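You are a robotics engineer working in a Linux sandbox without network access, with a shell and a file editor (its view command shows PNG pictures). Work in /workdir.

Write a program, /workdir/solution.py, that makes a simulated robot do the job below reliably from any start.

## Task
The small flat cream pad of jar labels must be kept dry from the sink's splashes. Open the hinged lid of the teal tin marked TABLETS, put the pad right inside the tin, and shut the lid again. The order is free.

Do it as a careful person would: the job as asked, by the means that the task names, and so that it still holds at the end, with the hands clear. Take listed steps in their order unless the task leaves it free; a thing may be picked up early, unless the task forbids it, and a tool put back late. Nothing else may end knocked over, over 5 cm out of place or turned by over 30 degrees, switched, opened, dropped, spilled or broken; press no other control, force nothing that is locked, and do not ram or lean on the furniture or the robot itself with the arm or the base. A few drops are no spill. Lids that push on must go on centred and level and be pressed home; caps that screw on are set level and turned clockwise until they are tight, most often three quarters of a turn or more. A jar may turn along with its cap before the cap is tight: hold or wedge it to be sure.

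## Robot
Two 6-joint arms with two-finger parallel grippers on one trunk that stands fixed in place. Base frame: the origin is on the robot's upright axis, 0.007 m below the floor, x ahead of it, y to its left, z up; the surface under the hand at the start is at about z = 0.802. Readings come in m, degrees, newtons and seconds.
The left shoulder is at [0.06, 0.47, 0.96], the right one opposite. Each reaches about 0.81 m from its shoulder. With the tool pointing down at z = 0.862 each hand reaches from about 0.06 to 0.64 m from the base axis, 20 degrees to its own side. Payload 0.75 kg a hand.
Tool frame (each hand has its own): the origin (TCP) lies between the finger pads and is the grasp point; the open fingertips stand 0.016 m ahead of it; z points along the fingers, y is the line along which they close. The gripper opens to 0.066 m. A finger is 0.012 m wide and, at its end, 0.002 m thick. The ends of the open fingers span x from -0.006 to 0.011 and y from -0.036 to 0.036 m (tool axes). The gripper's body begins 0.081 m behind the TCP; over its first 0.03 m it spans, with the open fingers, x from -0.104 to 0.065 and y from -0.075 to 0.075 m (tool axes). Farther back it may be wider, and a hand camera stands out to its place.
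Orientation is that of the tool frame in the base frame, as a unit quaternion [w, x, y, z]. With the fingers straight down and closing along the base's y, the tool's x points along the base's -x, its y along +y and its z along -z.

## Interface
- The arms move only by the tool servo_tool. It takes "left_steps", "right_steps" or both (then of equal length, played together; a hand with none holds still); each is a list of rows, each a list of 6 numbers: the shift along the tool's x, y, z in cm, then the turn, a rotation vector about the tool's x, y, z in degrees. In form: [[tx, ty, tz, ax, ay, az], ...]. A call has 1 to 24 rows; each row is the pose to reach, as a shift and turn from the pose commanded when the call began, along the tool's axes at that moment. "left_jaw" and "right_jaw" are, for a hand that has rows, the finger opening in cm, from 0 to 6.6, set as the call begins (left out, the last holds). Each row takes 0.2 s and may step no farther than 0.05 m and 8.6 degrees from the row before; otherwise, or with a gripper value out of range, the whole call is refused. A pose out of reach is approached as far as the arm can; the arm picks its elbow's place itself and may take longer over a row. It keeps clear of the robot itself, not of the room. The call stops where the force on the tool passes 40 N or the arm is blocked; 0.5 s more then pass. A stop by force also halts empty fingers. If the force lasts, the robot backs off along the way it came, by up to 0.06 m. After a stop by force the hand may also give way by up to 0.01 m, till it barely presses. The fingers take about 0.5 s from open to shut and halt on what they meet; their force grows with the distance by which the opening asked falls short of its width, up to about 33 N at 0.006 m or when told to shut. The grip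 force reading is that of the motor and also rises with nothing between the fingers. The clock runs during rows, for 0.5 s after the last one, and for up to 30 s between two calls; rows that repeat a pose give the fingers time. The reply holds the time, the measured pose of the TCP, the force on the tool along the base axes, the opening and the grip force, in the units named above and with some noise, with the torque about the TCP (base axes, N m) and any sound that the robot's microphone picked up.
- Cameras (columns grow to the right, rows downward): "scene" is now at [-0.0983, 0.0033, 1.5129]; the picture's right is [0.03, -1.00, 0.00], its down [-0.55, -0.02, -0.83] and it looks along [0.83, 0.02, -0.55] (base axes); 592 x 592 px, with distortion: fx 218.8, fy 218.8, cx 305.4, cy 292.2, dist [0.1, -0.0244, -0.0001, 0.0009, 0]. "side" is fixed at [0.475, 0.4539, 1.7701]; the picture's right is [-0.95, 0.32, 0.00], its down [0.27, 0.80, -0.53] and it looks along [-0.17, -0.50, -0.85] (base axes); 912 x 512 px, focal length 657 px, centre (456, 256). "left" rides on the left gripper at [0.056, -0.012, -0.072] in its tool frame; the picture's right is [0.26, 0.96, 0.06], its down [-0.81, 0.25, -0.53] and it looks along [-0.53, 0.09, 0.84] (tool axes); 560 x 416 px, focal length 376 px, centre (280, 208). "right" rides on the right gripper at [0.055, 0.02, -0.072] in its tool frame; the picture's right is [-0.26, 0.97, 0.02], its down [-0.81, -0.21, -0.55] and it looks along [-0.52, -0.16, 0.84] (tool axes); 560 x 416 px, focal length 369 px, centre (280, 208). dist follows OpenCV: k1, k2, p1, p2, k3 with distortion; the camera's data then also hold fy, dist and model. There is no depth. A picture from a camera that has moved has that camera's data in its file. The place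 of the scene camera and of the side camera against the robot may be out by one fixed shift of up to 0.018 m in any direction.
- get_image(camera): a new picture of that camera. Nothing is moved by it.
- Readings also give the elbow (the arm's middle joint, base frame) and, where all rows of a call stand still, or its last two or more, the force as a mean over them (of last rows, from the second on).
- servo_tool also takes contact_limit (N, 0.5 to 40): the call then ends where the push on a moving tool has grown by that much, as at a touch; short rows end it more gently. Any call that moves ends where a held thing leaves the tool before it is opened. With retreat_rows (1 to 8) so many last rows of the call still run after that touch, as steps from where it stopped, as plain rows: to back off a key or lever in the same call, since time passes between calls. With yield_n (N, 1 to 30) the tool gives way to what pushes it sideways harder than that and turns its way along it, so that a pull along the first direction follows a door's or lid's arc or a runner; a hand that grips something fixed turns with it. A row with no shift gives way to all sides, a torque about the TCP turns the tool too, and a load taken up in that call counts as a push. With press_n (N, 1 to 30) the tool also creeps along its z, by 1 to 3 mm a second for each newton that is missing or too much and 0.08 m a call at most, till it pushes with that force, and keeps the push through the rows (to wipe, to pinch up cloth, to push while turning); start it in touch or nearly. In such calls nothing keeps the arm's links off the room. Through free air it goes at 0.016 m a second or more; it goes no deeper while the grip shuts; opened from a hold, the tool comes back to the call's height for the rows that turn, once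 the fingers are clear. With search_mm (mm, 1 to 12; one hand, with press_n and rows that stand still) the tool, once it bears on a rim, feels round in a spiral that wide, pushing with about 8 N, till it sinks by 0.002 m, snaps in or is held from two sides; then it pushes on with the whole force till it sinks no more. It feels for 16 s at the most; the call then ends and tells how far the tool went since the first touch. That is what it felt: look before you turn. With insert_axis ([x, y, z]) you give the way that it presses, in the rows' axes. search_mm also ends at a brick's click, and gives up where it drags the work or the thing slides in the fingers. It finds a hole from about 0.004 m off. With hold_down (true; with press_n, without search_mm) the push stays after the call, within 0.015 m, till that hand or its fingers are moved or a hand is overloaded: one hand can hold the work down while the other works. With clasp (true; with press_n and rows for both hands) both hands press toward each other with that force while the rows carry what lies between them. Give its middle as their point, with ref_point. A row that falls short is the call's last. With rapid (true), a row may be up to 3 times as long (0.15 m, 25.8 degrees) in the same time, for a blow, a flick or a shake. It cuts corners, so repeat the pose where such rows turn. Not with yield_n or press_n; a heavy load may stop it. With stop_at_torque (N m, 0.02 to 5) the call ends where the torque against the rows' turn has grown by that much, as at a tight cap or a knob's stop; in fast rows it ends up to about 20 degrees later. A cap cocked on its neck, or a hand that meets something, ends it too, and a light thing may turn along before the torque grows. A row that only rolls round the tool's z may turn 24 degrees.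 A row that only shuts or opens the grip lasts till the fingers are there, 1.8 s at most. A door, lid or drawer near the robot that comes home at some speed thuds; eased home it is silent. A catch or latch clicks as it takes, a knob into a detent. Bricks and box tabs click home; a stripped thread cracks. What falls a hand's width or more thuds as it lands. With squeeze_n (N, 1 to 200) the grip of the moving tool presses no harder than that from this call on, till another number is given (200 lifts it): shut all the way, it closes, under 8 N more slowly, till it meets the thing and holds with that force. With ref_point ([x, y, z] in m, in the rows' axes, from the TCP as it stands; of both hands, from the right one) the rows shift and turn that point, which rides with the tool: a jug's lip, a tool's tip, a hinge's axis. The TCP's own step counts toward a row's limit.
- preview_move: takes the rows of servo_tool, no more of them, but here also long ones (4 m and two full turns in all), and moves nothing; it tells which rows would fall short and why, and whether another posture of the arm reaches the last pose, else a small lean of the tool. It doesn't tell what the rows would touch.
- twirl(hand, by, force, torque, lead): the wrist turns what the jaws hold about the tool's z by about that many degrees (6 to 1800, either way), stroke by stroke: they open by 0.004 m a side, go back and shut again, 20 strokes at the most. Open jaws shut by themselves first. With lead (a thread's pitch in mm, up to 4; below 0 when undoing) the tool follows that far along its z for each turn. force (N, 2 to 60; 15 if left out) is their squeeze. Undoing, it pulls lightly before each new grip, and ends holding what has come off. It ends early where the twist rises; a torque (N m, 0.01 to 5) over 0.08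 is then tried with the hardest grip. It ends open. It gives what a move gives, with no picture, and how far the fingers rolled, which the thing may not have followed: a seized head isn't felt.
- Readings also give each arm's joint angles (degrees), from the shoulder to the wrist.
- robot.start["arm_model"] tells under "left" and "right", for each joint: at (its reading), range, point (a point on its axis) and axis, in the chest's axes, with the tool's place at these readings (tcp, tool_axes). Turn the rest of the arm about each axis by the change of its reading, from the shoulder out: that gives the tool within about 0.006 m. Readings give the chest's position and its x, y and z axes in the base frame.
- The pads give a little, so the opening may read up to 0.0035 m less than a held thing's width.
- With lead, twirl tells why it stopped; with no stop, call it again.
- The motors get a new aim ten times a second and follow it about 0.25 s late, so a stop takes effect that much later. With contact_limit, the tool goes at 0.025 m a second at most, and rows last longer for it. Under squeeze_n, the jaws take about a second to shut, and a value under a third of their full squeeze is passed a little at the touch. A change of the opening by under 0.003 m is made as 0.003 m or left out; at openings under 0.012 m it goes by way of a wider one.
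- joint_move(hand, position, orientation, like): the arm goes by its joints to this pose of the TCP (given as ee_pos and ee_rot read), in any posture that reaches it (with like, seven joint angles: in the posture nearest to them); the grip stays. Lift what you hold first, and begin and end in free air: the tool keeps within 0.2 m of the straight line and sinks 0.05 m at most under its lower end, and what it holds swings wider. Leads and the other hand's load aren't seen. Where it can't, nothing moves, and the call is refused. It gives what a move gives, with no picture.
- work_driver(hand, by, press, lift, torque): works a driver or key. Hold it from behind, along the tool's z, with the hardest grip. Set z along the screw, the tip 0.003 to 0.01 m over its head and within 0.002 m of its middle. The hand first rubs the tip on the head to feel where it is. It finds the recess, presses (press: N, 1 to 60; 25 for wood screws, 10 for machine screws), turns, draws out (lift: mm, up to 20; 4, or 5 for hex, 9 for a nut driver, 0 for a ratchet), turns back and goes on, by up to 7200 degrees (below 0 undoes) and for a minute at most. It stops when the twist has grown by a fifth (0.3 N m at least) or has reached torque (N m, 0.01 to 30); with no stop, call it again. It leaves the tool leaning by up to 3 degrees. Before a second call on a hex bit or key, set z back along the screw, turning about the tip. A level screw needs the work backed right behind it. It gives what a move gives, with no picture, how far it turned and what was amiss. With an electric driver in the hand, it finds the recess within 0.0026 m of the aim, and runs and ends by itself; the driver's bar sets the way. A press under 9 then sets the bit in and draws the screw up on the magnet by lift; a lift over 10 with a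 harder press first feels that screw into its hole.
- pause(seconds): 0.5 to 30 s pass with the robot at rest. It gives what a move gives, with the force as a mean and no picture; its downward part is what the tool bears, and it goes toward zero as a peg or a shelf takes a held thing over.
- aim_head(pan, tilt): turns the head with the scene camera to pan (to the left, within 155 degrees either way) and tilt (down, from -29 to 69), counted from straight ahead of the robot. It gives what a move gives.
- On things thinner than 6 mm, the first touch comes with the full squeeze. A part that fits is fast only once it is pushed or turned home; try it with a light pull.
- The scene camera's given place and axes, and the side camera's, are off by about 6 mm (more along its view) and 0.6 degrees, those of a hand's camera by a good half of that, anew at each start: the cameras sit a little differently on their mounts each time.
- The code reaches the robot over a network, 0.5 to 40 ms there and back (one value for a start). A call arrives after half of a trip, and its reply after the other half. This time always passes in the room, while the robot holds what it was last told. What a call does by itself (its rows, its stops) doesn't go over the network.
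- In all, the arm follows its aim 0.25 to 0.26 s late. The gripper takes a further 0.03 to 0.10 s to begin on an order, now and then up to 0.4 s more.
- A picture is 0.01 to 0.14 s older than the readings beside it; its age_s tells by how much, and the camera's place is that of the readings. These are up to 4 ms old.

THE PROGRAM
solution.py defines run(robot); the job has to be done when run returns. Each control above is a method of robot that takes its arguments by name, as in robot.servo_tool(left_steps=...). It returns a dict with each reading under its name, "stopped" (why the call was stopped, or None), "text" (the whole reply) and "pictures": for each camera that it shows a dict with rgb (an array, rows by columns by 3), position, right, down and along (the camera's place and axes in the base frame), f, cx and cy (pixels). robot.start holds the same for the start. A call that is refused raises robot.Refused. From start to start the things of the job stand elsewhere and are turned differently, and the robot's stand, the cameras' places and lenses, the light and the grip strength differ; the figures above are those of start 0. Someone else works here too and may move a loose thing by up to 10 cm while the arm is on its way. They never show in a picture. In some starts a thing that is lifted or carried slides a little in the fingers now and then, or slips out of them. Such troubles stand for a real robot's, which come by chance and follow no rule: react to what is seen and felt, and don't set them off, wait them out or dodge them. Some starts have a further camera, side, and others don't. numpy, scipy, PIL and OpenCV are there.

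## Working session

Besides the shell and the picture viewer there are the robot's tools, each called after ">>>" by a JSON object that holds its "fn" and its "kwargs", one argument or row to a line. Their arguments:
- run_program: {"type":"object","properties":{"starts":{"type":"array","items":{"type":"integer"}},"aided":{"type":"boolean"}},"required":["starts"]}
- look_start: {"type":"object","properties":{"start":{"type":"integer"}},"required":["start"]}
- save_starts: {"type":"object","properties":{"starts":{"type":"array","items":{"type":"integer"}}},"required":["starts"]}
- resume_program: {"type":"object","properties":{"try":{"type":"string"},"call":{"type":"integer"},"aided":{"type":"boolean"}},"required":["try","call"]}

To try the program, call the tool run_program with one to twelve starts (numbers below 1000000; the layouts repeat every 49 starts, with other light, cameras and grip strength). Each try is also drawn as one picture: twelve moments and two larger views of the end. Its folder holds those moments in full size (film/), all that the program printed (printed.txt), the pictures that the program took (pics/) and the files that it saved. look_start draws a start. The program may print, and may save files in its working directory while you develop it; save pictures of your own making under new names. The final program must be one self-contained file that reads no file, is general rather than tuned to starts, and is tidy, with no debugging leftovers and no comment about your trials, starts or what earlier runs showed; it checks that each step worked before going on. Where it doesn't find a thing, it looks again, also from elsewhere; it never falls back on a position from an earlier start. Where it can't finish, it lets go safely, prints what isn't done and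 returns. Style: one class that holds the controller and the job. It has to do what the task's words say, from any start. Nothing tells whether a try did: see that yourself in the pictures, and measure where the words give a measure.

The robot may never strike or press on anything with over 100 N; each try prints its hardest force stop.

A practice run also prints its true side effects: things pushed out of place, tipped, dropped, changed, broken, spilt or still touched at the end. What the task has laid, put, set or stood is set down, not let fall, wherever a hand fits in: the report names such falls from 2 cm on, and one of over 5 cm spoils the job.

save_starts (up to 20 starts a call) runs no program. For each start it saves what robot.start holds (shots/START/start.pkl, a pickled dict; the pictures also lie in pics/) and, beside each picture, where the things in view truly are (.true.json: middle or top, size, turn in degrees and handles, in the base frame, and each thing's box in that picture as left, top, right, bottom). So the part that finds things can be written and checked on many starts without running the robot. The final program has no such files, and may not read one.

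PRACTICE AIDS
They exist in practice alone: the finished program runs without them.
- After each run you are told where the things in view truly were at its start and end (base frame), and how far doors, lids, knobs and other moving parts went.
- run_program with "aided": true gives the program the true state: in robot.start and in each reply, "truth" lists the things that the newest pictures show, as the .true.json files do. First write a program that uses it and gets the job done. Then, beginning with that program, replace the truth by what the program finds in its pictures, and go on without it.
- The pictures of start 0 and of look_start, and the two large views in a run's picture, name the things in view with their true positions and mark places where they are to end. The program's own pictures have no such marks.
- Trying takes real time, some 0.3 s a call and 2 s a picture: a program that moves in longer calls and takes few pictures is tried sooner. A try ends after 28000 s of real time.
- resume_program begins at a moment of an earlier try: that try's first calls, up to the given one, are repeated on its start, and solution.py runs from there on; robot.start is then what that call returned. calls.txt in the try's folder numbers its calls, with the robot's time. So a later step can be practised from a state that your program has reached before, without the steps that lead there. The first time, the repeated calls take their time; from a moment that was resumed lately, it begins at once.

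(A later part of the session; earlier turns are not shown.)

```bash
cd /workdir && ls && cat mk.sh && wc -l src/*.py && cat src/a_head.py src/b_arm.py
```

```text
__pycache__
e.py
mk.sh
off.sh
pics
runs
shots
solution.py
src
start0
tools
v
#!/bin/sh
cd /workdir && cat src/[a-z]_*.py tools/dev.py $1 > solution.py && python3 -m py_compile solution.py
  282 src/a_head.py
  154 src/b_arm.py
  324 src/c_vision.py
  142 src/d_plan.py
  230 src/e_lid.py
  135 src/f_pad.py
   85 src/g_job.py
 1352 total
"""Open the TABLETS tin, lay the pad of jar labels in it and shut the lid.

Lengths are in metres and angles in radians. Frames are 4 x 4 matrices in the
base frame; the helpers work on whole arrays of them.
"""
from contextlib import suppress

import cv2
import numpy as np
from scipy.spatial.transform import Rotation

DEG = np.pi / 180
HANDS = ("left", "right")
SIDE = {"left": 1, "right": -1}
OTHER = {"left": "right", "right": "left"}
UP = np.array([0.0, 0.0, 1.0])

UPPER_ARM, FOREARM, HAND_LENGTH, ARM_CRANK = 0.30594, 0.3, 0.1998, 11.31 * DEG
JOINT_LOW = np.array([-100, -60, 36, -168, 15, -168]) * DEG
JOINT_HIGH = np.array([100, 78, 160, 168, 122, 168]) * DEG
JOINT_DRIFT = np.array([0.6, 0.7, 0.8, 1.2, 1.2, 1.5]) * DEG
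JOINT_STIFFNESS = np.array([185, 230, 380, 42, 150, 15])
JAW_OPEN, JAW_LOOSE, FINGERTIP, SQUEEZE = 0.066, 0.062, 0.016, 12

TIN_DEPTH, TIN_WIDTH, TIN_HEIGHT, TIN_WALL = 0.110, 0.150, 0.050, 0.003
HINGE = (-0.057, 0.0, 0.051)
LID_EDGE, TAB_END, TAB_WIDTH, LID_THICKNESS = 0.113, 0.126, 0.030, 0.005
TAB_OVERHANG = HINGE[0] + TAB_END - TIN_DEPTH / 2
TWIST, PRY_FORCE, LID_OPEN = 26 * DEG, 16, 98 * DEG
TABLETS_TOP = 0.019
PAD_SIZE = np.array([0.080, 0.055, 0.006])
GRASP_RANGE = np.array([1, 1.0, 0.028])
LAYING_RANGE = np.array([0.02, 0.04, np.pi, 0.42, 0.5, 1])
# The bounds of the counter, the sink, the tap, the fryer and its handles, from between its dials.
ROOM = [((-0.6, -2, -1), (1, 1, 0)),
        ((-0.36, -2, 0), (0.3, -0.255, 0.03)),
        ((-0.04, -0.86, 0), (0.3, -0.47, 0.5)),
        ((-0.022, -0.185, 0), (0.28, 0.185, 0.305)),
        ((-0.087, -0.101, 0.04), (0, -0.074, 0.14)),
        ((-0.087, 0.074, 0.04), (0, 0.101, 0.14))]
TRUNK = (-0.4, -0.3, 0), (0.05, 0.3, 1.7)

# Places in the vector of estimates: joint offsets, camera mounts, the counter's
# height, the tin (x, y, yaw), its lid's angle, the pad and the fryer (x, y, yaw).
OFFSETS = {"left": slice(0, 6), "right": slice(6, 12)}
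MOUNT = {"left": slice(12, 18), "right": slice(18, 24), "scene": slice(24, 30)}
COUNTER, LID = 30, 31
PLACE = {"tin": slice(32, 35), "pad": slice(35, 38), "fryer": slice(38, 41)}
UNKNOWNS = 41


def columns(array):
    """An array split along its last axis."""
    return np.moveaxis(array, -1, 0)


def turn(axis, angle):
    """Frames turned about the x, y or z axis (0, 1, 2)."""
    angle = np.asarray(angle, float)
    i, j = (axis + 1) % 3, (axis + 2) % 3
    frame = np.tile(np.eye(4), angle.shape + (1, 1))
    frame[..., i, i] = frame[..., j, j] = np.cos(angle)
    frame[..., j, i], frame[..., i, j] = np.sin(angle), -np.sin(angle)
    return frame


def shift(x=0.0, y=0.0, z=0.0):
    """Frames shifted by x, y and z."""
    offset = np.stack(np.broadcast_arrays(x, y, z), -1)
    frame = np.tile(np.eye(4), offset.shape[:-1] + (1, 1))
    frame[..., :3, 3] = offset
    return frame


def carry(frame, points):
    """Points given in a frame, in that frame's parent."""
    return points @ np.swapaxes(frame[..., :3, :3], -1, -2) + frame[..., None, :3, 3]


def distance(a, b):
    """The shift and the angle between frames."""
    trace = (a[..., :3, :3] * b[..., :3, :3]).sum((-1, -2))
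    return (np.linalg.norm(a[..., :3, 3] - b[..., :3, 3], axis=-1),
            np.arccos(np.clip((trace - 1) / 2, -1, 1)))


def pointing(heading, tilt, roll=0.0):
    """A tool that points down, tilted towards a heading and rolled about itself."""
    return turn(2, heading) @ turn(1, np.pi - tilt) @ turn(2, roll)


def shoulder(hand):
    return np.array([0.06, 0.47 * SIDE[hand], 0.96])


def forearm(hand, q):
    """The frame at the wrist, with z along the forearm."""
    return (shift(*shoulder(hand)) @ turn(2, q[..., 0]) @ turn(1, q[..., 1])
            @ shift(z=UPPER_ARM) @ turn(1, q[..., 2]) @ shift(z=FOREARM))


def forward(hand, q):
    """The tool's frame at these joint angles."""
    return (forearm(hand, q) @ turn(2, q[..., 3]) @ turn(1, q[..., 4])
            @ turn(2, q[..., 5]) @ shift(z=HAND_LENGTH))


def inverse(hand, tool):
    """The joint angles for a tool frame; out of reach, the elbow comes out straight."""
    x, y, z = columns(tool[..., :3, 3] - tool[..., :3, 2] * HAND_LENGTH - shoulder(hand))
    cosine = (x * x + y * y + z * z - UPPER_ARM ** 2 - FOREARM ** 2) / (2 * UPPER_ARM * FOREARM)
    elbow = np.arccos(np.clip(cosine, -1, 1))
    lean = (np.arctan2(np.hypot(x, y), z)
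            - np.arctan2(FOREARM * np.sin(elbow), UPPER_ARM + FOREARM * np.cos(elbow)))
    waist = np.arctan2(y, x)
    m = turn(1, -lean - elbow) @ turn(2, -waist) @ tool
    return np.stack([waist, lean, elbow, np.arctan2(m[..., 1, 2], m[..., 0, 2]),
                     np.arccos(np.clip(m[..., 2, 2], -1, 1)),
                     np.arctan2(m[..., 2, 1], -m[..., 2, 0])], -1)


def home(hand):
    """Joint angles that keep an arm clear of the counter and out of the head's view of it."""
    return inverse(hand, shift(0.25, 0.45 * SIDE[hand], 1.16) @ pointing(0, 0))


def deflection(q, point, force):
    """How far the joints' aim must lead them for a point of the tool to exert a force."""
    places = carry(forward("left", q + 1e-5 * np.eye(7, 6)), point[None])[:, 0]
    return (places[:6] - places[6]) @ force / 1e-5 / JOINT_STIFFNESS


def subdivide(path, step, angle):
    """A joint path of one or both arms with rows added, so that the tools' steps keep within the limits."""
    rows = [path[0]]
    for a, b in zip(path, path[1:]):
        fine = forward("left", np.linspace(a, b, 13))
        moved, turned = distance(fine[:-1], fine[1:])
        count = 12 * max(moved.max() / step, turned.max() / angle, np.abs(b - a).max() / 18 / angle)
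        rows.extend(np.linspace(a, b, int(count) + 2)[1:])
    return np.array(rows)


def slab(x0, x1, y, levels, radius=0.0):
    """The corners of a rounded block; levels are pairs of a height and an inset."""
    angle = np.linspace(0, np.pi / 2, 4 if radius > 0.003 else 2)
    return np.array([[cx + sx * (radius - inset) * np.cos(a),
                      sy * (y - radius + (radius - inset) * np.sin(a)), z]
                     for z, inset in levels for cx, sx in ((x0 + radius, -1), (x1 - radius, 1))
                     for sy in (-1, 1) for a in (angle if radius else [0])])


BODY_CORNERS = slab(-TIN_DEPTH / 2, TIN_DEPTH / 2, TIN_WIDTH / 2,
                    [(0, 0.002), (0.002, 0), (TIN_HEIGHT, 0)], 0.007)
LID_CORNERS = slab(0.001, LID_EDGE, TIN_WIDTH / 2 + 0.001,
                   [(-0.0005, 0.0015), (0.001, 0), (0.0038, 0), (0.0053, 0.0015)], 0.002)
TAB_CORNERS = slab(LID_EDGE - 0.001, TAB_END, TAB_WIDTH / 2,
                   [(0.001, 0.001), (0.002, 0), (0.0035, 0), (0.0045, 0.001)], 0.0015)
LABEL_CORNERS = slab(TIN_DEPTH / 2, TIN_DEPTH / 2 + 0.0007, 0.060, [(0.008, 0), (0.034, 0)])
ROD_CORNERS = slab(-0.002, 0.0015, 0.045, [(-0.0015, 0.001), (-0.0005, 0), (0.001, 0), (0.002, 0.001)], 0.001)
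COUNTER_CORNERS = slab(-0.274, 0.33, 0.228, [(-0.03, 0), (0, 0)]) - [0, 0.034, 0]
FRYER_CORNERS = np.vstack([slab(-0.021, 0.28, 0.185, [(0, 0), (0.2, 0)], 0.015),
                           slab(0.019, 0.28, 0.185, [(0.292, 0), (0.305, 0.012)], 0.015)])
PAD_CORNERS = slab(-PAD_SIZE[0] / 2, PAD_SIZE[0] / 2, PAD_SIZE[1] / 2, [(0, 0), (PAD_SIZE[2], 0)])
# A finger's cross-sections at its tip, in its middle and at its root; y counts from its pad.
FINGER = np.array([[[-1.6, 0.4, 16], [-1.5, 1.0, 16], [8.4, 2.0, 16], [8.4, 0.5, 16]],
                   [[-14.5, 3.9, -20], [-12, 17, -20], [15.5, 17.8, -20], [18.5, 2.7, -20]],
                   [[-31, 6, -66], [-28, 29, -66], [28, 29, -66], [31, 6, -66]]]) / 1000
FINGER_PAD = np.linspace(*np.linspace(FINGER[:2, 0], FINGER[:2, 3], 5, axis=1), 48).reshape(-1, 3)


def fingers(jaw, sections=3):
    """The corners of both fingers in the tool's frame."""
    corners = FINGER[:sections].reshape(-1, 3) + [0, jaw / 2, 0]
    return [corners, corners * [1, -1, 1]]


def lowest(points, axis=2):
    """The point that lies least far along an axis."""
    return np.take_along_axis(points, points[..., axis].argmin(-1)[..., None, None], -2)[..., 0, :]


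def mirrored(points, side):
    """A finger's points on the tool's positive or negative side."""
    return points * np.stack(np.broadcast_arrays(1, side, 1), -1)[..., None, :]


def standing(tool):
    """Tools shifted so that the fingertips' lowest corners lie either side of the origin."""
    return shift(*columns(-lowest(carry(tool, FINGER[0] * [1, 0, 1])))) @ tool


def grid(xs, ys, zs, radius):
    """Balls (x, y, z, radius) on a grid given in millimetres."""
    return np.array([[x, y, z, radius] for x in xs for y in ys for z in zs]) / 1000


def finger_balls():
    """Points all over one finger, closer together towards its tip."""
    heights = np.array([16, 13, 10, 6, 2, -3, -9, -16, -24, -33, -43, -54, -66]) / 1000
    corners = np.array([[[np.interp(z, FINGER[::-1, 0, 2], FINGER[::-1, corner, axis])
                          for axis in range(3)] for corner in range(4)] for z in heights])
    middles = (corners + np.roll(corners, 1, 1))[:, 1::2] / 2
    points = np.concatenate([corners, middles], 1).reshape(-1, 3)
    return np.c_[points, 0.06 * (0.006 - points[:, 2]).clip(0)]


FINGER_BALLS = finger_balls()
HAND_BALLS = np.vstack([
    grid((-17, 5, 27), (-67, -45, -22, 0, 22, 45, 67), (-89, -112), 15),
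    grid((-96, -76, -56, -38), (-14, 14), (-94, -114, -134), 15),
    grid((-60, -30), (0,), (-150,), 26),
    grid((54,), (-14, 20), (-78, -96), 21),
    grid((0,), (0,), (-135, -165, -200), 44)])
FOREARM_BALLS = grid((0,), (0,), range(-40, -301, -40), 42)
PAD_BALLS = grid((-36, -18, 18, 36), (-23, 0, 23), (3,), 6)


def arm_balls(hand, q, jaw, pad=None):
    """The centres and radii of balls that cover the fingers, the hand, a held pad and the forearm."""
    finger = FINGER_BALLS + [0, jaw / 2, 0, 0]
    balls = np.vstack([finger, finger * [1, -1, 1, 1], HAND_BALLS])
    if pad is not None:
        balls = np.vstack([balls, np.c_[carry(pad, PAD_BALLS[:, :3]), PAD_BALLS[:, 3]]])
    return (np.concatenate([carry(forward(hand, q), balls[:, :3]),
                            carry(forearm(hand, q), FOREARM_BALLS[:, :3])], -2),
            np.r_[balls[:, 3], FOREARM_BALLS[:, 3]])


def block(frame, low, high):
    """A box with these bounds in a frame, as its own frame and half its size."""
    low, high = np.array(low), np.array(high)
    return frame @ shift(*(low + high) / 2), (high - low) / 2


def box_corners(box):
    return carry(box[0], slab(-1, 1, 1, [(-1, 0), (1, 0)]) * box[1])


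def gap(points, box):
    """The distance of points from a box, negative inside it."""
    into, half = np.float32(np.linalg.inv(box[0]))[..., :3, :], np.float32(box[1])
    local = into[..., :3] @ np.swapaxes(np.float32(points), -1, -2) + into[..., 3:]
    outside = np.abs(local) - half[:, None]
    return np.sqrt((np.maximum(outside, 0) ** 2).sum(-2)) + np.minimum(outside.max(-2), 0)


def clearance(balls, boxes):
    """The least distance between balls and boxes."""
    centres, radii = map(np.float32, balls)
    return np.min([(gap(centres, box) - radii).min(-1) for box in boxes], 0)


def apart(balls, others):
    """The least distance between two sets of balls, from every other one of them."""
    (a, radii), (b, other_radii) = ((np.float32(c[..., ::2, :]), r[::2]) for c, r in (balls, others))
    squares = (a ** 2).sum(-1)[..., None] + (b ** 2).sum(-1) - 2 * a @ b.T
    return ((np.sqrt(squares.clip(0)) - np.float32(other_radii)).min(-1) - radii).min(-1)


def under_lid(points):
    """How far points in the lid's frame lie within the outline of the lid and its tab."""
    x, y = points[..., 0], np.abs(points[..., 1])
    return np.maximum(np.minimum(LID_EDGE - x, TIN_WIDTH / 2 - y), np.minimum(TAB_END - x, TAB_WIDTH / 2 - y))


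def ease(q):
    """How far joint angles are within their limits."""
    return np.minimum(q - JOINT_LOW, JOINT_HIGH - q).min(-1)


def sample(image, pixels):
    """An image's values at fractional pixels; NaN outside it."""
    grid = pixels.reshape(len(pixels), -1, 2).astype(np.float32)
    values = cv2.remap(image, grid, None, cv2.INTER_LINEAR, borderValue=(np.nan,) * 4)
    return values.reshape(pixels.shape[:-1] + image.shape[2:])


class Trouble(Exception):
    """A step didn't work."""


class LabelsIntoTin:
    """The arms' controller, the estimate of the scene and the job."""

    def __init__(self, robot):
        self.robot = robot
        self.reading = robot.start
        self.random = np.random.default_rng(0)
        self.seen = set()
        self.pad_inside = self.shut = False
        self.catch_tries = 0
        self.dbg = {}  # DEV
        self.held = {}
        self.pushing = {}

        self.x = np.zeros(UNKNOWNS)
        spread = np.full(UNKNOWNS, 0.01)
        for hand in HANDS:
            spread[OFFSETS[hand]] = np.array([1.2, 1.2, 1.5, 2, 2, 3.5]) * DEG
            spread[MOUNT[hand]] = [0.004] * 3 + [0.35 * DEG] * 3
        spread[MOUNT["scene"]] = [0.008] * 3 + [0.6 * DEG] * 3
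        self.x[COUNTER] = 0.91
        self.P = np.diag(spread ** 2)

        self.bracket = {hand: np.linalg.inv(self.read_tool(hand))
                        @ self.camera_frame(robot.start["pictures"][hand]) for hand in HANDS}
        self.lead = {hand: np.zeros(6) for hand in HANDS}
        self.friction = {hand: np.ones(6) for hand in HANDS}
        self.friction_doubt = {hand: np.tile(np.diag([DEG ** 2, 0.1]), (6, 1, 1)) for hand in HANDS}
        self.command = {hand: self.read_joints(hand) - self.dead_band(self.read_joints(hand))[0]
                        for hand in HANDS}

    # ---------------------------------------------------------------- arms

    def read_tool(self, hand):
        """The tool's frame as the motors read it."""
        angles = np.delete(self.reading[f"{hand}_joint angles"], 2) * DEG
        angles[[0, 3, 5]] *= -SIDE[hand]
        tool = forward(hand, angles + [0, ARM_CRANK, -ARM_CRANK, 0, 0, 0])
        tool[:3, 3] = self.reading[f"{hand}_ee_pos"]
        return tool

    def read_joints(self, hand):
        return inverse(hand, self.read_tool(hand))

    def joints(self, hand):
        """Where the joints truly are, as far as the cameras have shown."""
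        return self.read_joints(hand) + self.x[OFFSETS[hand]]

    def tool(self, hand):
        return forward(hand, self.joints(hand))

    def jaw(self, hand):
        return self.reading[f"{hand}_gripper_width"]

    @staticmethod
    def dead_band(q):
        """How far each joint sags off its command, and half the play that friction leaves it."""
        reach = UPPER_ARM * np.sin(q[1]) + FOREARM * np.sin(q[1] + q[2])
        return (np.array([0, 4.8 * (reach - 0.22), 0, 0, 0, 0]) * DEG,
                np.array([0.15, 0.2 + 2.1 * reach, 0.45, 0.3, 0.12, 0.12]) * DEG)

    def learn_friction(self, hand, travel):
        """Correct each joint's believed command and friction by where a free move ended."""
        q = self.read_joints(hand)
        sag, play = self.dead_band(q)
        lag = play * self.lead[hand]
        surprise = q - (self.command[hand] + sag - self.friction[hand] * lag)
        change = np.zeros((6, 2))
        for j, doubt in enumerate(self.friction_doubt[hand]):
            doubt[0, 0] += DEG ** 2 * (0.002 + min(travel, 0.5))
            slope = np.array([1, -lag[j]])
            noise = 0.07 * DEG + 2 * play[j] * (abs(self.lead[hand][j]) < 1)
            gain = doubt @ slope / (slope @ doubt @ slope + noise ** 2)
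            change[j] = gain * surprise[j]
            doubt -= np.outer(gain, slope @ doubt)
        self.command[hand] = self.command[hand] + change[:, 0]
        self.friction[hand] = np.clip(self.friction[hand] + change[:, 1], 0.3, 2)

    def lose_command(self, hand):
        """After the robot has changed its command by itself, take the measured pose for it."""
        self.command[hand] = self.read_joints(hand)
        self.lead[hand] = np.zeros(6)
        self.friction_doubt[hand][:, 0, 0] += (3 * DEG) ** 2
        self.pushing.pop(hand, None)

    def aim(self, hand):
        """Where a move begins: at the arm's pose or, while it pushes, at its last goal."""
        return self.pushing.get(hand, self.read_joints(hand)) + self.x[OFFSETS[hand]]

    def commands(self, hand, path, moving):
        """The commands that make up for the joints' sag, and for their friction if they are to move."""
        path = path - self.x[OFFSETS[hand]]
        commands = [self.command[hand]]
        for before, q in zip(path, path[1:]):
            self.lead[hand] = moving * np.clip(self.lead[hand] + (q - before) / (0.04 * DEG), -1, 1)
            sag, play = self.dead_band(q)
            commands.append(q - sag + self.friction[hand] * play * self.lead[hand])
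        return commands

    def drive(self, goals, step=0.035, free=True, steady=None, **options):
        """Move each hand named in goals through its true joint angles. False if the move was stopped."""
        starts = {hand: self.tool(hand) for hand in goals}
        path = subdivide(np.stack([[self.aim(hand), *goals[hand]] for hand in goals], 1),
                         step, min(6 * DEG, 250 * DEG * step))
        commands = np.stack([self.commands(hand, path[:, i], hand != steady) for i, hand in enumerate(goals)], 1)
        done = self.send(list(goals), subdivide(commands, 0.048, 8.3 * DEG)[1:], **options)

        for hand, start in starts.items():
            moved, turned = distance(start, self.tool(hand))
            travel = moved + 0.2 * turned
            self.loosen(OFFSETS[hand], JOINT_DRIFT * np.sqrt(min(travel + 0.01, 0.5)))
            self.pushing.pop(hand, None)
            if done and free:
                self.learn_friction(hand, travel)
            elif done:
                self.pushing[hand] = goals[hand][-1] - self.x[OFFSETS[hand]]
        return done

    def send(self, hands, commands, jaws=None, **options):
        """Play joint commands (rows by hands) through servo_tool."""
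        options.update({f"{hand}_jaw": round(100 * jaw, 2) for hand, jaw in (jaws or {}).items()})
        for first in range(0, len(commands), 24):
            for hand, chunk in zip(hands, np.swapaxes(commands[first:first + 24], 0, 1)):
                steps = np.linalg.inv(forward(hand, self.command[hand])) @ forward(hand, chunk)
                turns = Rotation.from_matrix(steps[:, :3, :3]).as_rotvec(degrees=True)
                options[f"{hand}_steps"] = np.c_[100 * steps[:, :3, 3], turns].tolist()
                self.command[hand] = chunk[-1]
            self.reading = self.robot.servo_tool(**options)
            if self.reading["stopped"]:
                for hand in hands:
                    self.lose_command(hand)
                return False
        return True

    def grip(self, hand, jaw, rows=3, **options):
        """Set the fingers' opening with the arm at rest."""
        self.send([hand], np.tile(self.command[hand], (rows, 1, 1)), {hand: jaw}, **options)

    def line(self, hand, goal, step=0.01, **options):
        """Move the tool straight to a frame."""
        start = forward(hand, self.aim(hand))
        count = int(distance(start, goal)[0] / 0.02) + 1
        tools = forward(hand, np.linspace(self.aim(hand), inverse(hand, goal), count + 1)[1:])
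        tools[:, :3, 3] = np.linspace(start[:3, 3], goal[:3, 3], count + 1)[1:]
        return self.drive({hand: inverse(hand, tools)}, step, **options)

    def settle(self, hand, goal, tolerance=0.001):
        """Correct the tool's pose until it is on the goal; gives the distance left."""
        for _ in range(4):
            moved, turned = distance(self.tool(hand), goal)
            if moved < tolerance and turned < 10 * tolerance or not self.line(hand, goal):
                break
        return distance(self.tool(hand), goal)[0]
```

```bash
cd /workdir && cat src/d_plan.py src/e_lid.py
```

```text
    # ---------------------------------------------------------------- planning

    def room(self):
        """The counter, the sink, the space left to the tap, the fryer, its two handles and the trunk."""
        return [block(self.frame("fryer"), *bounds) for bounds in ROOM] + [block(np.eye(4), *TRUNK)]

    def loose_pad(self):
        """The pad while it lies on the counter."""
        lying = not (self.held or self.pad_inside)
        return [block(self.frame("pad"), PAD_CORNERS.min(0), PAD_CORNERS.max(0))] * lying

    def tin_body(self):
        return [block(self.frame("tin"), BODY_CORNERS.min(0), BODY_CORNERS.max(0))]

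    def tin_walls(self):
        x, y = TIN_DEPTH / 2, TIN_WIDTH / 2
        return [block(self.frame("tin") @ turn(2, angle), low, (x, y, TIN_HEIGHT))
                for angle in (0, np.pi) for low in ((x - TIN_WALL, -y, 0), (-x, y - TIN_WALL, 0))]

    def tin_lid(self, angle):
        """The lid and its tab at an angle."""
        return [block(self.lid_frame(angle), part.min(0), part.max(0)) for part in (LID_CORNERS, TAB_CORNERS)]

    def tin(self):
        return self.tin_body() + self.tin_lid(self.x[LID])

    def space(self, hand, q, jaw, boxes, other=None):
        """How far an arm keeps from the room, the given boxes and the other arm."""
        balls = arm_balls(hand, q, jaw, self.held.get(hand))
        others = arm_balls(OTHER[hand], home(OTHER[hand]) if other is None else other, JAW_OPEN)
        return np.minimum(clearance(balls, self.room() + boxes), apart(balls, others) - 0.015)

    def margin(self, hand, q, jaw, boxes, other=None, wanted=0.01):
        """What the worst of some poses (trials by poses) lacks of the wanted space or of the joints' range."""
        margin = 0.1 * ease(q).min(1) - 0.1 * (np.abs(np.diff(q, axis=1)) > np.pi / 2).any((1, 2))
        usable = margin > 0
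        lack = (self.space(hand, q[usable], jaw, boxes, other) - wanted).clip(None, 0)
        margin[usable] = np.minimum(margin[usable] - 0.008, 0) + lack.min(1) + 0.2 * lack.mean(1)
        margin[~usable] -= 0.06
        return margin

    @staticmethod
    def comfort(q):
        """A small bonus for a bent elbow and wrist, where the arm is stiffer and feels better."""
        return 0.005 * (np.minimum(q[..., 2] - 75 * DEG, 0) + 2 * np.minimum(q[..., 4] - 30 * DEG, 0)).min(1)

    def best(self, rate, low, high, count=1500, enough=np.inf):
        """The best rating in a range of parameters, and those parameters, by differential evolution."""
        trials = self.random.uniform(low, high, (count, len(low)))
        scores, rounds = rate(trials), 7 * len(low)
        for size in np.linspace(count / 30 + 20, 20, rounds).astype(int):
            order = np.argsort(-scores)[:size]
            trials, scores = trials[order], scores[order]
            if scores[0] > enough or scores[0] - scores[-1] < 1e-4:
                break
            leader, a, b = (trials[self.random.integers(top, size=size)] for top in (size // 6, size, size))
            step = self.random.uniform(0.4, 0.9, (size, 1)) * (leader - trials + a - b)
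            children = (trials + step * (self.random.random(step.shape) < 0.85)).clip(low, high)
            rated = rate(children)
            trials, scores = np.where((rated > scores)[:, None], children, trials), np.maximum(rated, scores)
        return scores.max(), trials[scores.argmax()]

    def choose(self, plan, task):
        """The hand that has the better plan for a task, and that plan; a hand that is out already is preferred."""
        plans = {hand: plan(hand) for hand in HANDS}
        hand = max(HANDS, key=lambda hand: plans[hand][0] - 0.0015 * self.parked(hand))
        self.note(task, hand, [round(1e3 * float(p[0])) for p in plans.values()], plans[hand][1:])  # DEV
        if plans[hand][0] < -0.025:
            raise Trouble(f"no hand can {task}")
        return hand, *plans[hand][1:]

    def parked(self, hand):
        return np.abs(self.joints(hand) - home(hand)).max() < 8 * DEG

    def park(self, hand):
        if not self.parked(hand):
            self.travel(hand, home(hand), 0.035)

    def route(self, hand, start, goal, wanted):
        """A short joint path that keeps clear of everything, by the wanted space where its ends allow it."""
        def space(q):
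            return self.space(hand, q, self.jaw(hand), self.tin() + self.loose_pad(), self.joints(OTHER[hand]))

        def paths(p):
            path = start + (goal - start) * np.c_[0 * p[:, 0], p[:, :2], 0 * p[:, 0] + 1][..., None]
            path[:, 1:3, :3] += p[:, 2:].reshape(-1, 2, 3)
            path[:, 1:3] = path[:, 1:3].clip(JOINT_LOW, JOINT_HIGH)
            return path

        def poses(path):
            return np.concatenate([np.linspace(path[:, i], path[:, i + 1], count, False, axis=1)
                                   for i, count in enumerate((7, 14, 7))], 1)

        def rate(p):
            q = poses(paths(p))
            tips = forward(hand, q)[..., :3, 3]
            way = np.linalg.norm(tips[:, :, None] - forward(hand, ends)[:, :3, 3], axis=-1)
            lack = (space(q) - np.minimum((at_ends + 0.2 * way).min(-1), wanted)).clip(None, 0)
            detour = np.linalg.norm(np.diff(tips, axis=1), axis=-1).sum(1) - way[:, 0, 1]
            return lack.min(1) + lack.mean(1) - 0.02 * detour

        ends = np.array([start, goal])
        at_ends, p = space(ends), np.r_[0.25, 0.75, np.zeros(6)]
        if rate(p[None])[0] < -0.003:
            p = self.best(rate, [0, 0.7] + [-0.4] * 6, [0.3, 1] + [0.4] * 6, 120, -0.003)[1]
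        path = paths(p[None])
        if space(poses(path)).min() < min(0.004, at_ends.min() - 0.003):
            raise Trouble(f"the {hand} arm found no free way")
        return path[0, 1:]

    def travel(self, hand, goal, wanted=0.025):
        """Take an arm through free air to joint angles."""
        for _ in range(3):
            self.check_grip(hand)
            path = self.route(hand, self.joints(hand), goal, wanted)
            if self.drive({hand: path}, 0.02 if hand in self.held else 0.035):
                return
        raise Trouble(f"the {hand} arm was stopped on its way")

    def viewpoint(self, hand, thing, near):
        """Joint angles near the given ones at which the hand's camera sees all of a thing."""
        corners = np.vstack(self.parts(thing, None, self.x)[:2])
        middle = (corners.min(0) + corners.max(0)) / 2
        reach = 0.16 + np.linalg.norm(corners - middle, axis=1).max()
        screens = self.room()[3:] + self.tin_walls() + self.tin_lid(self.x[LID])

        def joints(p):
            eyes = shift(*middle) @ pointing(*p.T[:3]) @ shift(z=-reach * p[:, 3]) @ turn(0, -10 * DEG)
            return inverse(hand, eyes @ np.linalg.inv(self.bracket[hand]))[:, None], eyes[:, None, :3, 3]

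        def rate(p):
            q, eyes = joints(p)
            score = self.margin(hand, q, JAW_OPEN, self.tin(), self.joints(OTHER[hand]), 0.05)
            if thing == "pad":
                rays = np.linspace(corners[4:], eyes, 30, axis=2)
                score -= 0.05 * (clearance((rays, 0.003), screens) < 0).mean(1)
            return score - 0.004 * np.linalg.norm(q[:, 0] - near, axis=1) - 0.01 * p[:, 3]

        steep = (0, 0.7) if thing == "pad" else (0.4, 1.05)
        p = self.best(rate, [-np.pi, steep[0], -np.pi, 1], [np.pi, steep[1], np.pi, 1.6], 600)[1]
        return joints(p[None])[0][0, 0].clip(JOINT_LOW, JOINT_HIGH)

    # ---------------------------------------------------------------- the catch

    @staticmethod
    def lever(p, twist):
        """Tools twisted about a corner of the lower finger's pad, and points all over that pad."""
        flip, heading, slope, roll, _, axis = columns(p)
        flip = np.copysign(1, flip)
        tool = (turn(2, axis) @ turn(1, -twist) @ turn(2, -axis)
                @ pointing(np.pi + heading, np.pi / 2 - slope, flip * np.pi / 2 + roll))
        pad = carry(tool, mirrored(FINGER_PAD + [0, JAW_OPEN / 2, 0], -flip))
        corner = lowest(pad[..., :5, :], 0)
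        return shift(*columns(-corner)) @ tool, pad - corner[..., None, :]

    def rise(self, p, twist, out=0.0, aside=0.0):
        """How high above its corner the lever meets the tab, if it is off by that much."""
        x, y, z = columns(self.lever(p, twist)[1])
        covered = (x + out < TAB_OVERHANG) & (np.abs(y + p[..., 4:5]) + aside < TAB_WIDTH / 2)
        return np.where(covered, z, -0.01).max(-1)

    def prying(self, p, twist=0.0):
        """Tools whose lower finger lies under the tab, with a corner of its pad on the front wall."""
        height = HINGE[2] + 0.001 - self.rise(p, 0)
        return self.frame("tin") @ shift(TIN_DEPTH / 2, p[..., 4], height) @ self.lever(p, twist)[0]

    def plan_pry(self, hand):
        def rate(p):
            tool, twisted = self.prying(p), self.prying(p, TWIST)
            q = inverse(hand, np.stack([self.beside(tool, 0.035, -0.006), self.beside(tool, 0.005, -0.006),
                                        tool, twisted, self.beside(tool, 0.002, 0.025)], 1))
            rubbing = clearance(arm_balls(hand, q[:, 2:4], JAW_OPEN),
                                self.tin_body() + self.tin_lid(np.array([0, 3 * DEG]))[:1]).min(1)
            # Only the pad's rubber grips, and it touches only if it faces the wall far more than the tip does.
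            _, facing, ahead = columns(np.abs([self.lever(p, twist)[0][:, 0, :3] for twist in (0, TWIST)]))
            grips = np.minimum(facing - 2 * ahead, facing - 0.52).min(0)
            low, middle, high = (self.rise(p, twist) for twist in (0, TWIST / 2, TWIST))
            slant = 3 * middle - 2 * self.rise(p, TWIST / 2, out=0.003) - self.rise(p, TWIST / 2, aside=0.006)
            return (self.margin(hand, q, JAW_OPEN, self.loose_pad(), wanted=0.007) + 0.5 * self.comfort(q)
                    + 5 * np.minimum(rubbing + 0.0003, 0) + 0.1 * np.minimum(grips, 0)
                    + 3 * np.minimum(high - low - 0.006, 0) - 0.5 * np.maximum(slant - 0.004, 0))

        return self.best(rate, [-1, -1.7, 0, -1.3, -0.012, -1.6], [1, 1.7, 0.9, 1.3, 0.012, 1.6], 3000)

    def backing(self, p):
        """Tools that reach down behind the tin's rear edge, at the origin, and where they touch it."""
        heading, tilt, roll, depth = columns(p)
        tool = shift(z=-depth) @ standing(pointing(heading, tilt, roll))
        tips, roots = (carry(tool, np.vstack([part, mirrored(part, -1)])) for part in FINGER[:2])
        share = np.clip(tips[..., 2:] / np.minimum(tips - roots, -1e-6)[..., 2:], 0, 1)
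        points = np.concatenate([tips, tips + share * (roots - tips)], -2)
        return tool, -lowest(np.where(points[..., 2:] < 1e-4, -points, 1), 0) * [1, 1, 0]

    def holding(self, p, across):
        """Tools whose shut fingers back the tin."""
        tool, touch = self.backing(p)
        return self.lid_frame(0) @ shift(0.001, across, LID_THICKNESS) @ shift(*columns(-touch)) @ tool

    def riding(self, p):
        """How hard those fingers must bear down for each newton ahead, not to ride up over the edge."""
        return (self.backing(p + [0, 0, 0, 0.002])[1] - self.backing(p)[1])[..., 0] / 0.002

    def plan_hold(self, hand, across, other):
        def rate(p):
            tool = self.holding(p, across)
            q = inverse(hand, np.stack([tool, self.beside(tool, -0.012, 0), self.beside(tool, -0.015, 0.035)], 1))
            return (self.margin(hand, q, 0, self.loose_pad(), other, 0.007) + 0.5 * self.comfort(q)
                    + self.margin(hand, q[:, 1:], 0, self.tin(), other, 0.004)
                    - 0.005 * self.riding(p) ** 2 + 0.3 * (p[:, 3] - 0.017))

        return self.best(rate, [-np.pi, 0, -np.pi, 0.011], [np.pi, 1.4, np.pi, 0.017])

    def beside(self, tool, ahead, up):
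        """Tools shifted towards the tin's front and upward."""
        return shift(*self.frame("tin")[:3, :3] @ [ahead, 0, up]) @ tool

    def plan_release(self, hand):
        score, pry = self.plan_pry(hand)
        if score < -0.04:
            return score, pry, None
        holding, hold = self.plan_hold(OTHER[hand], pry[4], inverse(hand, self.prying(pry, TWIST)))
        return score + holding, pry, hold

    def release_catch(self):
        """Lever the tab up against the tin's front wall with one finger, while the other hand backs the tin."""
        def prying(ahead, up, twist=0.0):
            return self.beside(self.prying(pry, twist), ahead, up)

        def holding(ahead, up):
            return self.beside(self.holding(hold, pry[4]), ahead, up)

        hand, pry, hold = self.choose(self.plan_release, "release the catch")
        holder = OTHER[hand]
        self.park(hand)
        self.inspect(holder, "tin", inverse(holder, holding(0, 0)))
        self.travel(holder, inverse(holder, holding(-0.015, 0.035)))
        self.inspect(hand, "tin", inverse(hand, prying(0, 0)))
        self.travel(hand, inverse(hand, prying(0.035, -0.006)))
        self.look(hand, "tin")
        self.look(holder, "tin")
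        self.settle(hand, prying(0.005, -0.006), 0.0015)
        self.grip(holder, 0)
        self.settle(holder, holding(-0.012, 0), 0.002)
        self.line(holder, holding(-0.001, 0), 0.005, free=False)
        self.line(hand, prying(0.002, 0.002), 0.004, free=False)
        self.probe('set', {hand: prying(0, 0), holder: holding(0, 0)})  # DEV
        tip, front = np.array([0, -np.sign(pry[0]) * JAW_OPEN / 2, FINGERTIP]), self.frame("tin")[:3, 0]
        brace, counter = inverse(holder, holding(0, 0)), front - self.riding(hold) * UP
        for force, twist, up in ((PRY_FORCE, 0, 0.002), (PRY_FORCE, TWIST / 2, 0), (PRY_FORCE, TWIST, 0), (0, TWIST, 0)):
            lever = inverse(hand, prying(0, up, twist))
            goals = {hand: [lever + deflection(lever, tip, -force * front)],
                     holder: [brace + deflection(brace, FINGERTIP * UP, force * counter)]}
            if not self.drive(goals, 0.006, free=False, steady=holder):
                break
            self.probe((force, round(twist / DEG), up), {hand: prying(0, 0, twist), holder: holding(0, 0)})  # DEV
        self.withdraw(holder, holding(-0.012, 0.004))
        for ahead, up in ((0.002, 0.022), (0.006, -0.003), (0.035, -0.003)):
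            self.withdraw(hand, prying(ahead, up))
        self.withdraw(holder, holding(-0.015, 0.035))
        self.touched_tin(8 * DEG)
        self.park(holder)
        self.grip(holder, JAW_OPEN, 1)
        self.inspect(hand, "tin")

    def withdraw(self, hand, goal):
        """Move the tool off what it touches, also if that sets off a stop."""
        if not any(self.line(hand, goal) for _ in range(3)):
            raise Trouble(f"the {hand} arm is held up")

    def touched_tin(self, angle):
        """Allow for the tin having shifted, with its lid now at about this angle."""
        self.x[LID] = angle
        self.forget(LID, 8 * DEG)
        self.suppose("tin", self.frame("tin"))

    # ---------------------------------------------------------------- the lid

    def widest(self):
        """How far to open the lid: past upright as far as the fryer lets it."""
        angles = np.linspace(90 * DEG, LID_OPEN, 9)
        points = carry(self.lid_frame(angles), grid((40, 65, 90, 113), range(-75, 76, 15), (5,), 0)[:, :3])
        return angles[clearance((points, 0), self.room()) > 0].max(initial=angles[0])

    def swinging(self, p, first, last):
        """Tools on the way in, at the lid as one finger swings it, and on the way out; and the lid's angles."""
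        share = np.linspace(0, 1, 10)
        angle, sense = first + share * (last - first), np.sign(last - first)
        flip, reach, across, slack = columns(p[:, None, :4])
        flip = np.copysign(1, flip)
        deeper = np.clip((angle - first - 8 * DEG) / (18 * DEG), 0, 1) if sense > 0 else 1
        tip = (shift(reach + deeper * (reach.clip(0, 0.098) - reach),
                     across + deeper * (across.clip(-0.06, 0.06) - across))
               @ turn(1, angle) @ pointing(*columns(p[:, None, 4:7] + share[:, None] * p[:, None, 7:]))
               @ shift(*-FINGER[0].mean(0) * [1, 0, 1]))
        finger = carry(tip, mirrored(FINGER_BALLS[:, :3], flip))
        rise = np.where(under_lid(finger) > -0.002, sense * finger[..., 2], 0).max(-1)
        face = 0 if sense > 0 else LID_THICKNESS
        tools = shift(z=face - sense * rise) @ tip @ shift(y=-flip * JAW_OPEN / 2)
        inside, away = shift(z=-sense * slack) @ tools[:, :1], shift(z=-sense * 0.015) @ tools[:, -1:]
        way_in = shift(*columns(-inside[..., :2, 2] * np.array([[0.035], [0.012]]))) @ inside
        angle = np.r_[[first] * 3, angle, last]
        return self.lid_frame(angle) @ np.concatenate([way_in, inside, tools, away], 1), angle

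    def plan_swing(self, hand, first, last):
        def rate(p):
            tools, angle = self.swinging(p, first, last)
            q = inverse(hand, tools)
            angle[3:-1] += np.sign(last - first) * 6 * DEG
            boxes = self.tin_body() + self.tin_lid(angle) + self.loose_pad()
            wanted = np.r_[0.01, [0.004] * 3, [0.008] * 10]
            return (self.margin(hand, q, JAW_OPEN, boxes, wanted=wanted) + 0.5 * self.comfort(q)
                    + 2 * np.minimum(under_lid(p[:, 1:3]) - 0.008, 0)
                    + 0.05 * np.minimum(p[:, 1] - 0.098, 0) - 0.0005 * np.abs(p[:, 7:]).sum(1))

        return self.best(rate, [-1, 0.06, -0.07, 0.003, -np.pi, 0, -np.pi, -0.7, -0.7, -0.7],
                         [1, 0.12, 0.07, 0.02, np.pi, 1.6, np.pi, 0.7, 0.7, 0.7], 2500)

    def swing(self, last):
        """Swing the lid to an angle with one finger."""
        def tools():
            return self.swinging(p[None], self.x[LID], last)[0][0]

        hand, p = self.choose(lambda hand: self.plan_swing(hand, self.x[LID], last), "swing the lid")
        self.park(OTHER[hand])
        self.inspect(hand, "tin", inverse(hand, tools()[0]))
        self.travel(hand, inverse(hand, tools()[0]))
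        self.look(hand, "tin")
        self.settle(hand, tools()[1], 0.0015)
        self.drive({hand: inverse(hand, tools()[2:-2])}, 0.01, free=False)
        self.line(hand, tools()[-2], 0.004, free=False)
        self.probe('swung', {hand: tools()[-2]})  # DEV
        self.withdraw(hand, tools()[-1])
        self.touched_tin(last)
        self.inspect(hand, "tin")

    def pressing(self, p, angle=0.0):
        """Tools whose shut fingertips stand on the lid."""
        reach, across, heading, tilt, roll = columns(p)
        return (self.lid_frame(angle) @ shift(reach, across, LID_THICKNESS) @ turn(1, angle)
                @ standing(pointing(heading, tilt, roll)))

    def plan_press(self, hand):
        def rate(p):
            q = inverse(hand, shift(z=np.array([0, 0.04])) @ self.pressing(p)[:, None])
            return (self.margin(hand, q, 0, self.loose_pad()) + 2 * self.comfort(q)
                    + 0.1 * (p[:, 0] - 0.098) - 0.03 * np.abs(p[:, 1]) - 0.003 * p[:, 3] ** 2)

        return self.best(rate, [0.06, -0.06, -np.pi, 0, -np.pi], [0.098, 0.06, np.pi, 1.1, np.pi], 800)

    def press_home(self):
        """Press the lid down into its catch."""
        hand, p = self.choose(self.plan_press, "press the lid")
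        self.park(OTHER[hand])
        if self.parked(hand):
            self.inspect(hand, "tin", inverse(hand, self.pressing(p)))
        self.travel(hand, inverse(hand, shift(z=0.04) @ self.pressing(p, self.x[LID])))
        self.look(hand, "tin")
        self.grip(hand, 0)
        self.settle(hand, shift(z=0.008) @ self.pressing(p, self.x[LID]), 0.002)
        q = inverse(hand, self.pressing(p))
        for force in range(5, 31, 5):
            done = self.drive({hand: [q + deflection(q, FINGERTIP * UP, -force * UP)]}, 0.004, free=False)
            clicked = "click" in self.reading["text"]
            self.probe(force, {hand: self.pressing(p)})  # DEV
            if clicked or not done:
                break
        self.withdraw(hand, shift(z=0.04) @ self.pressing(p))
        self.grip(hand, JAW_OPEN)
        self.touched_tin(DEG)
        self.inspect(hand, "tin")
        self.shut = self.x[LID] < (1.5 if clicked else 0.8) * DEG
```

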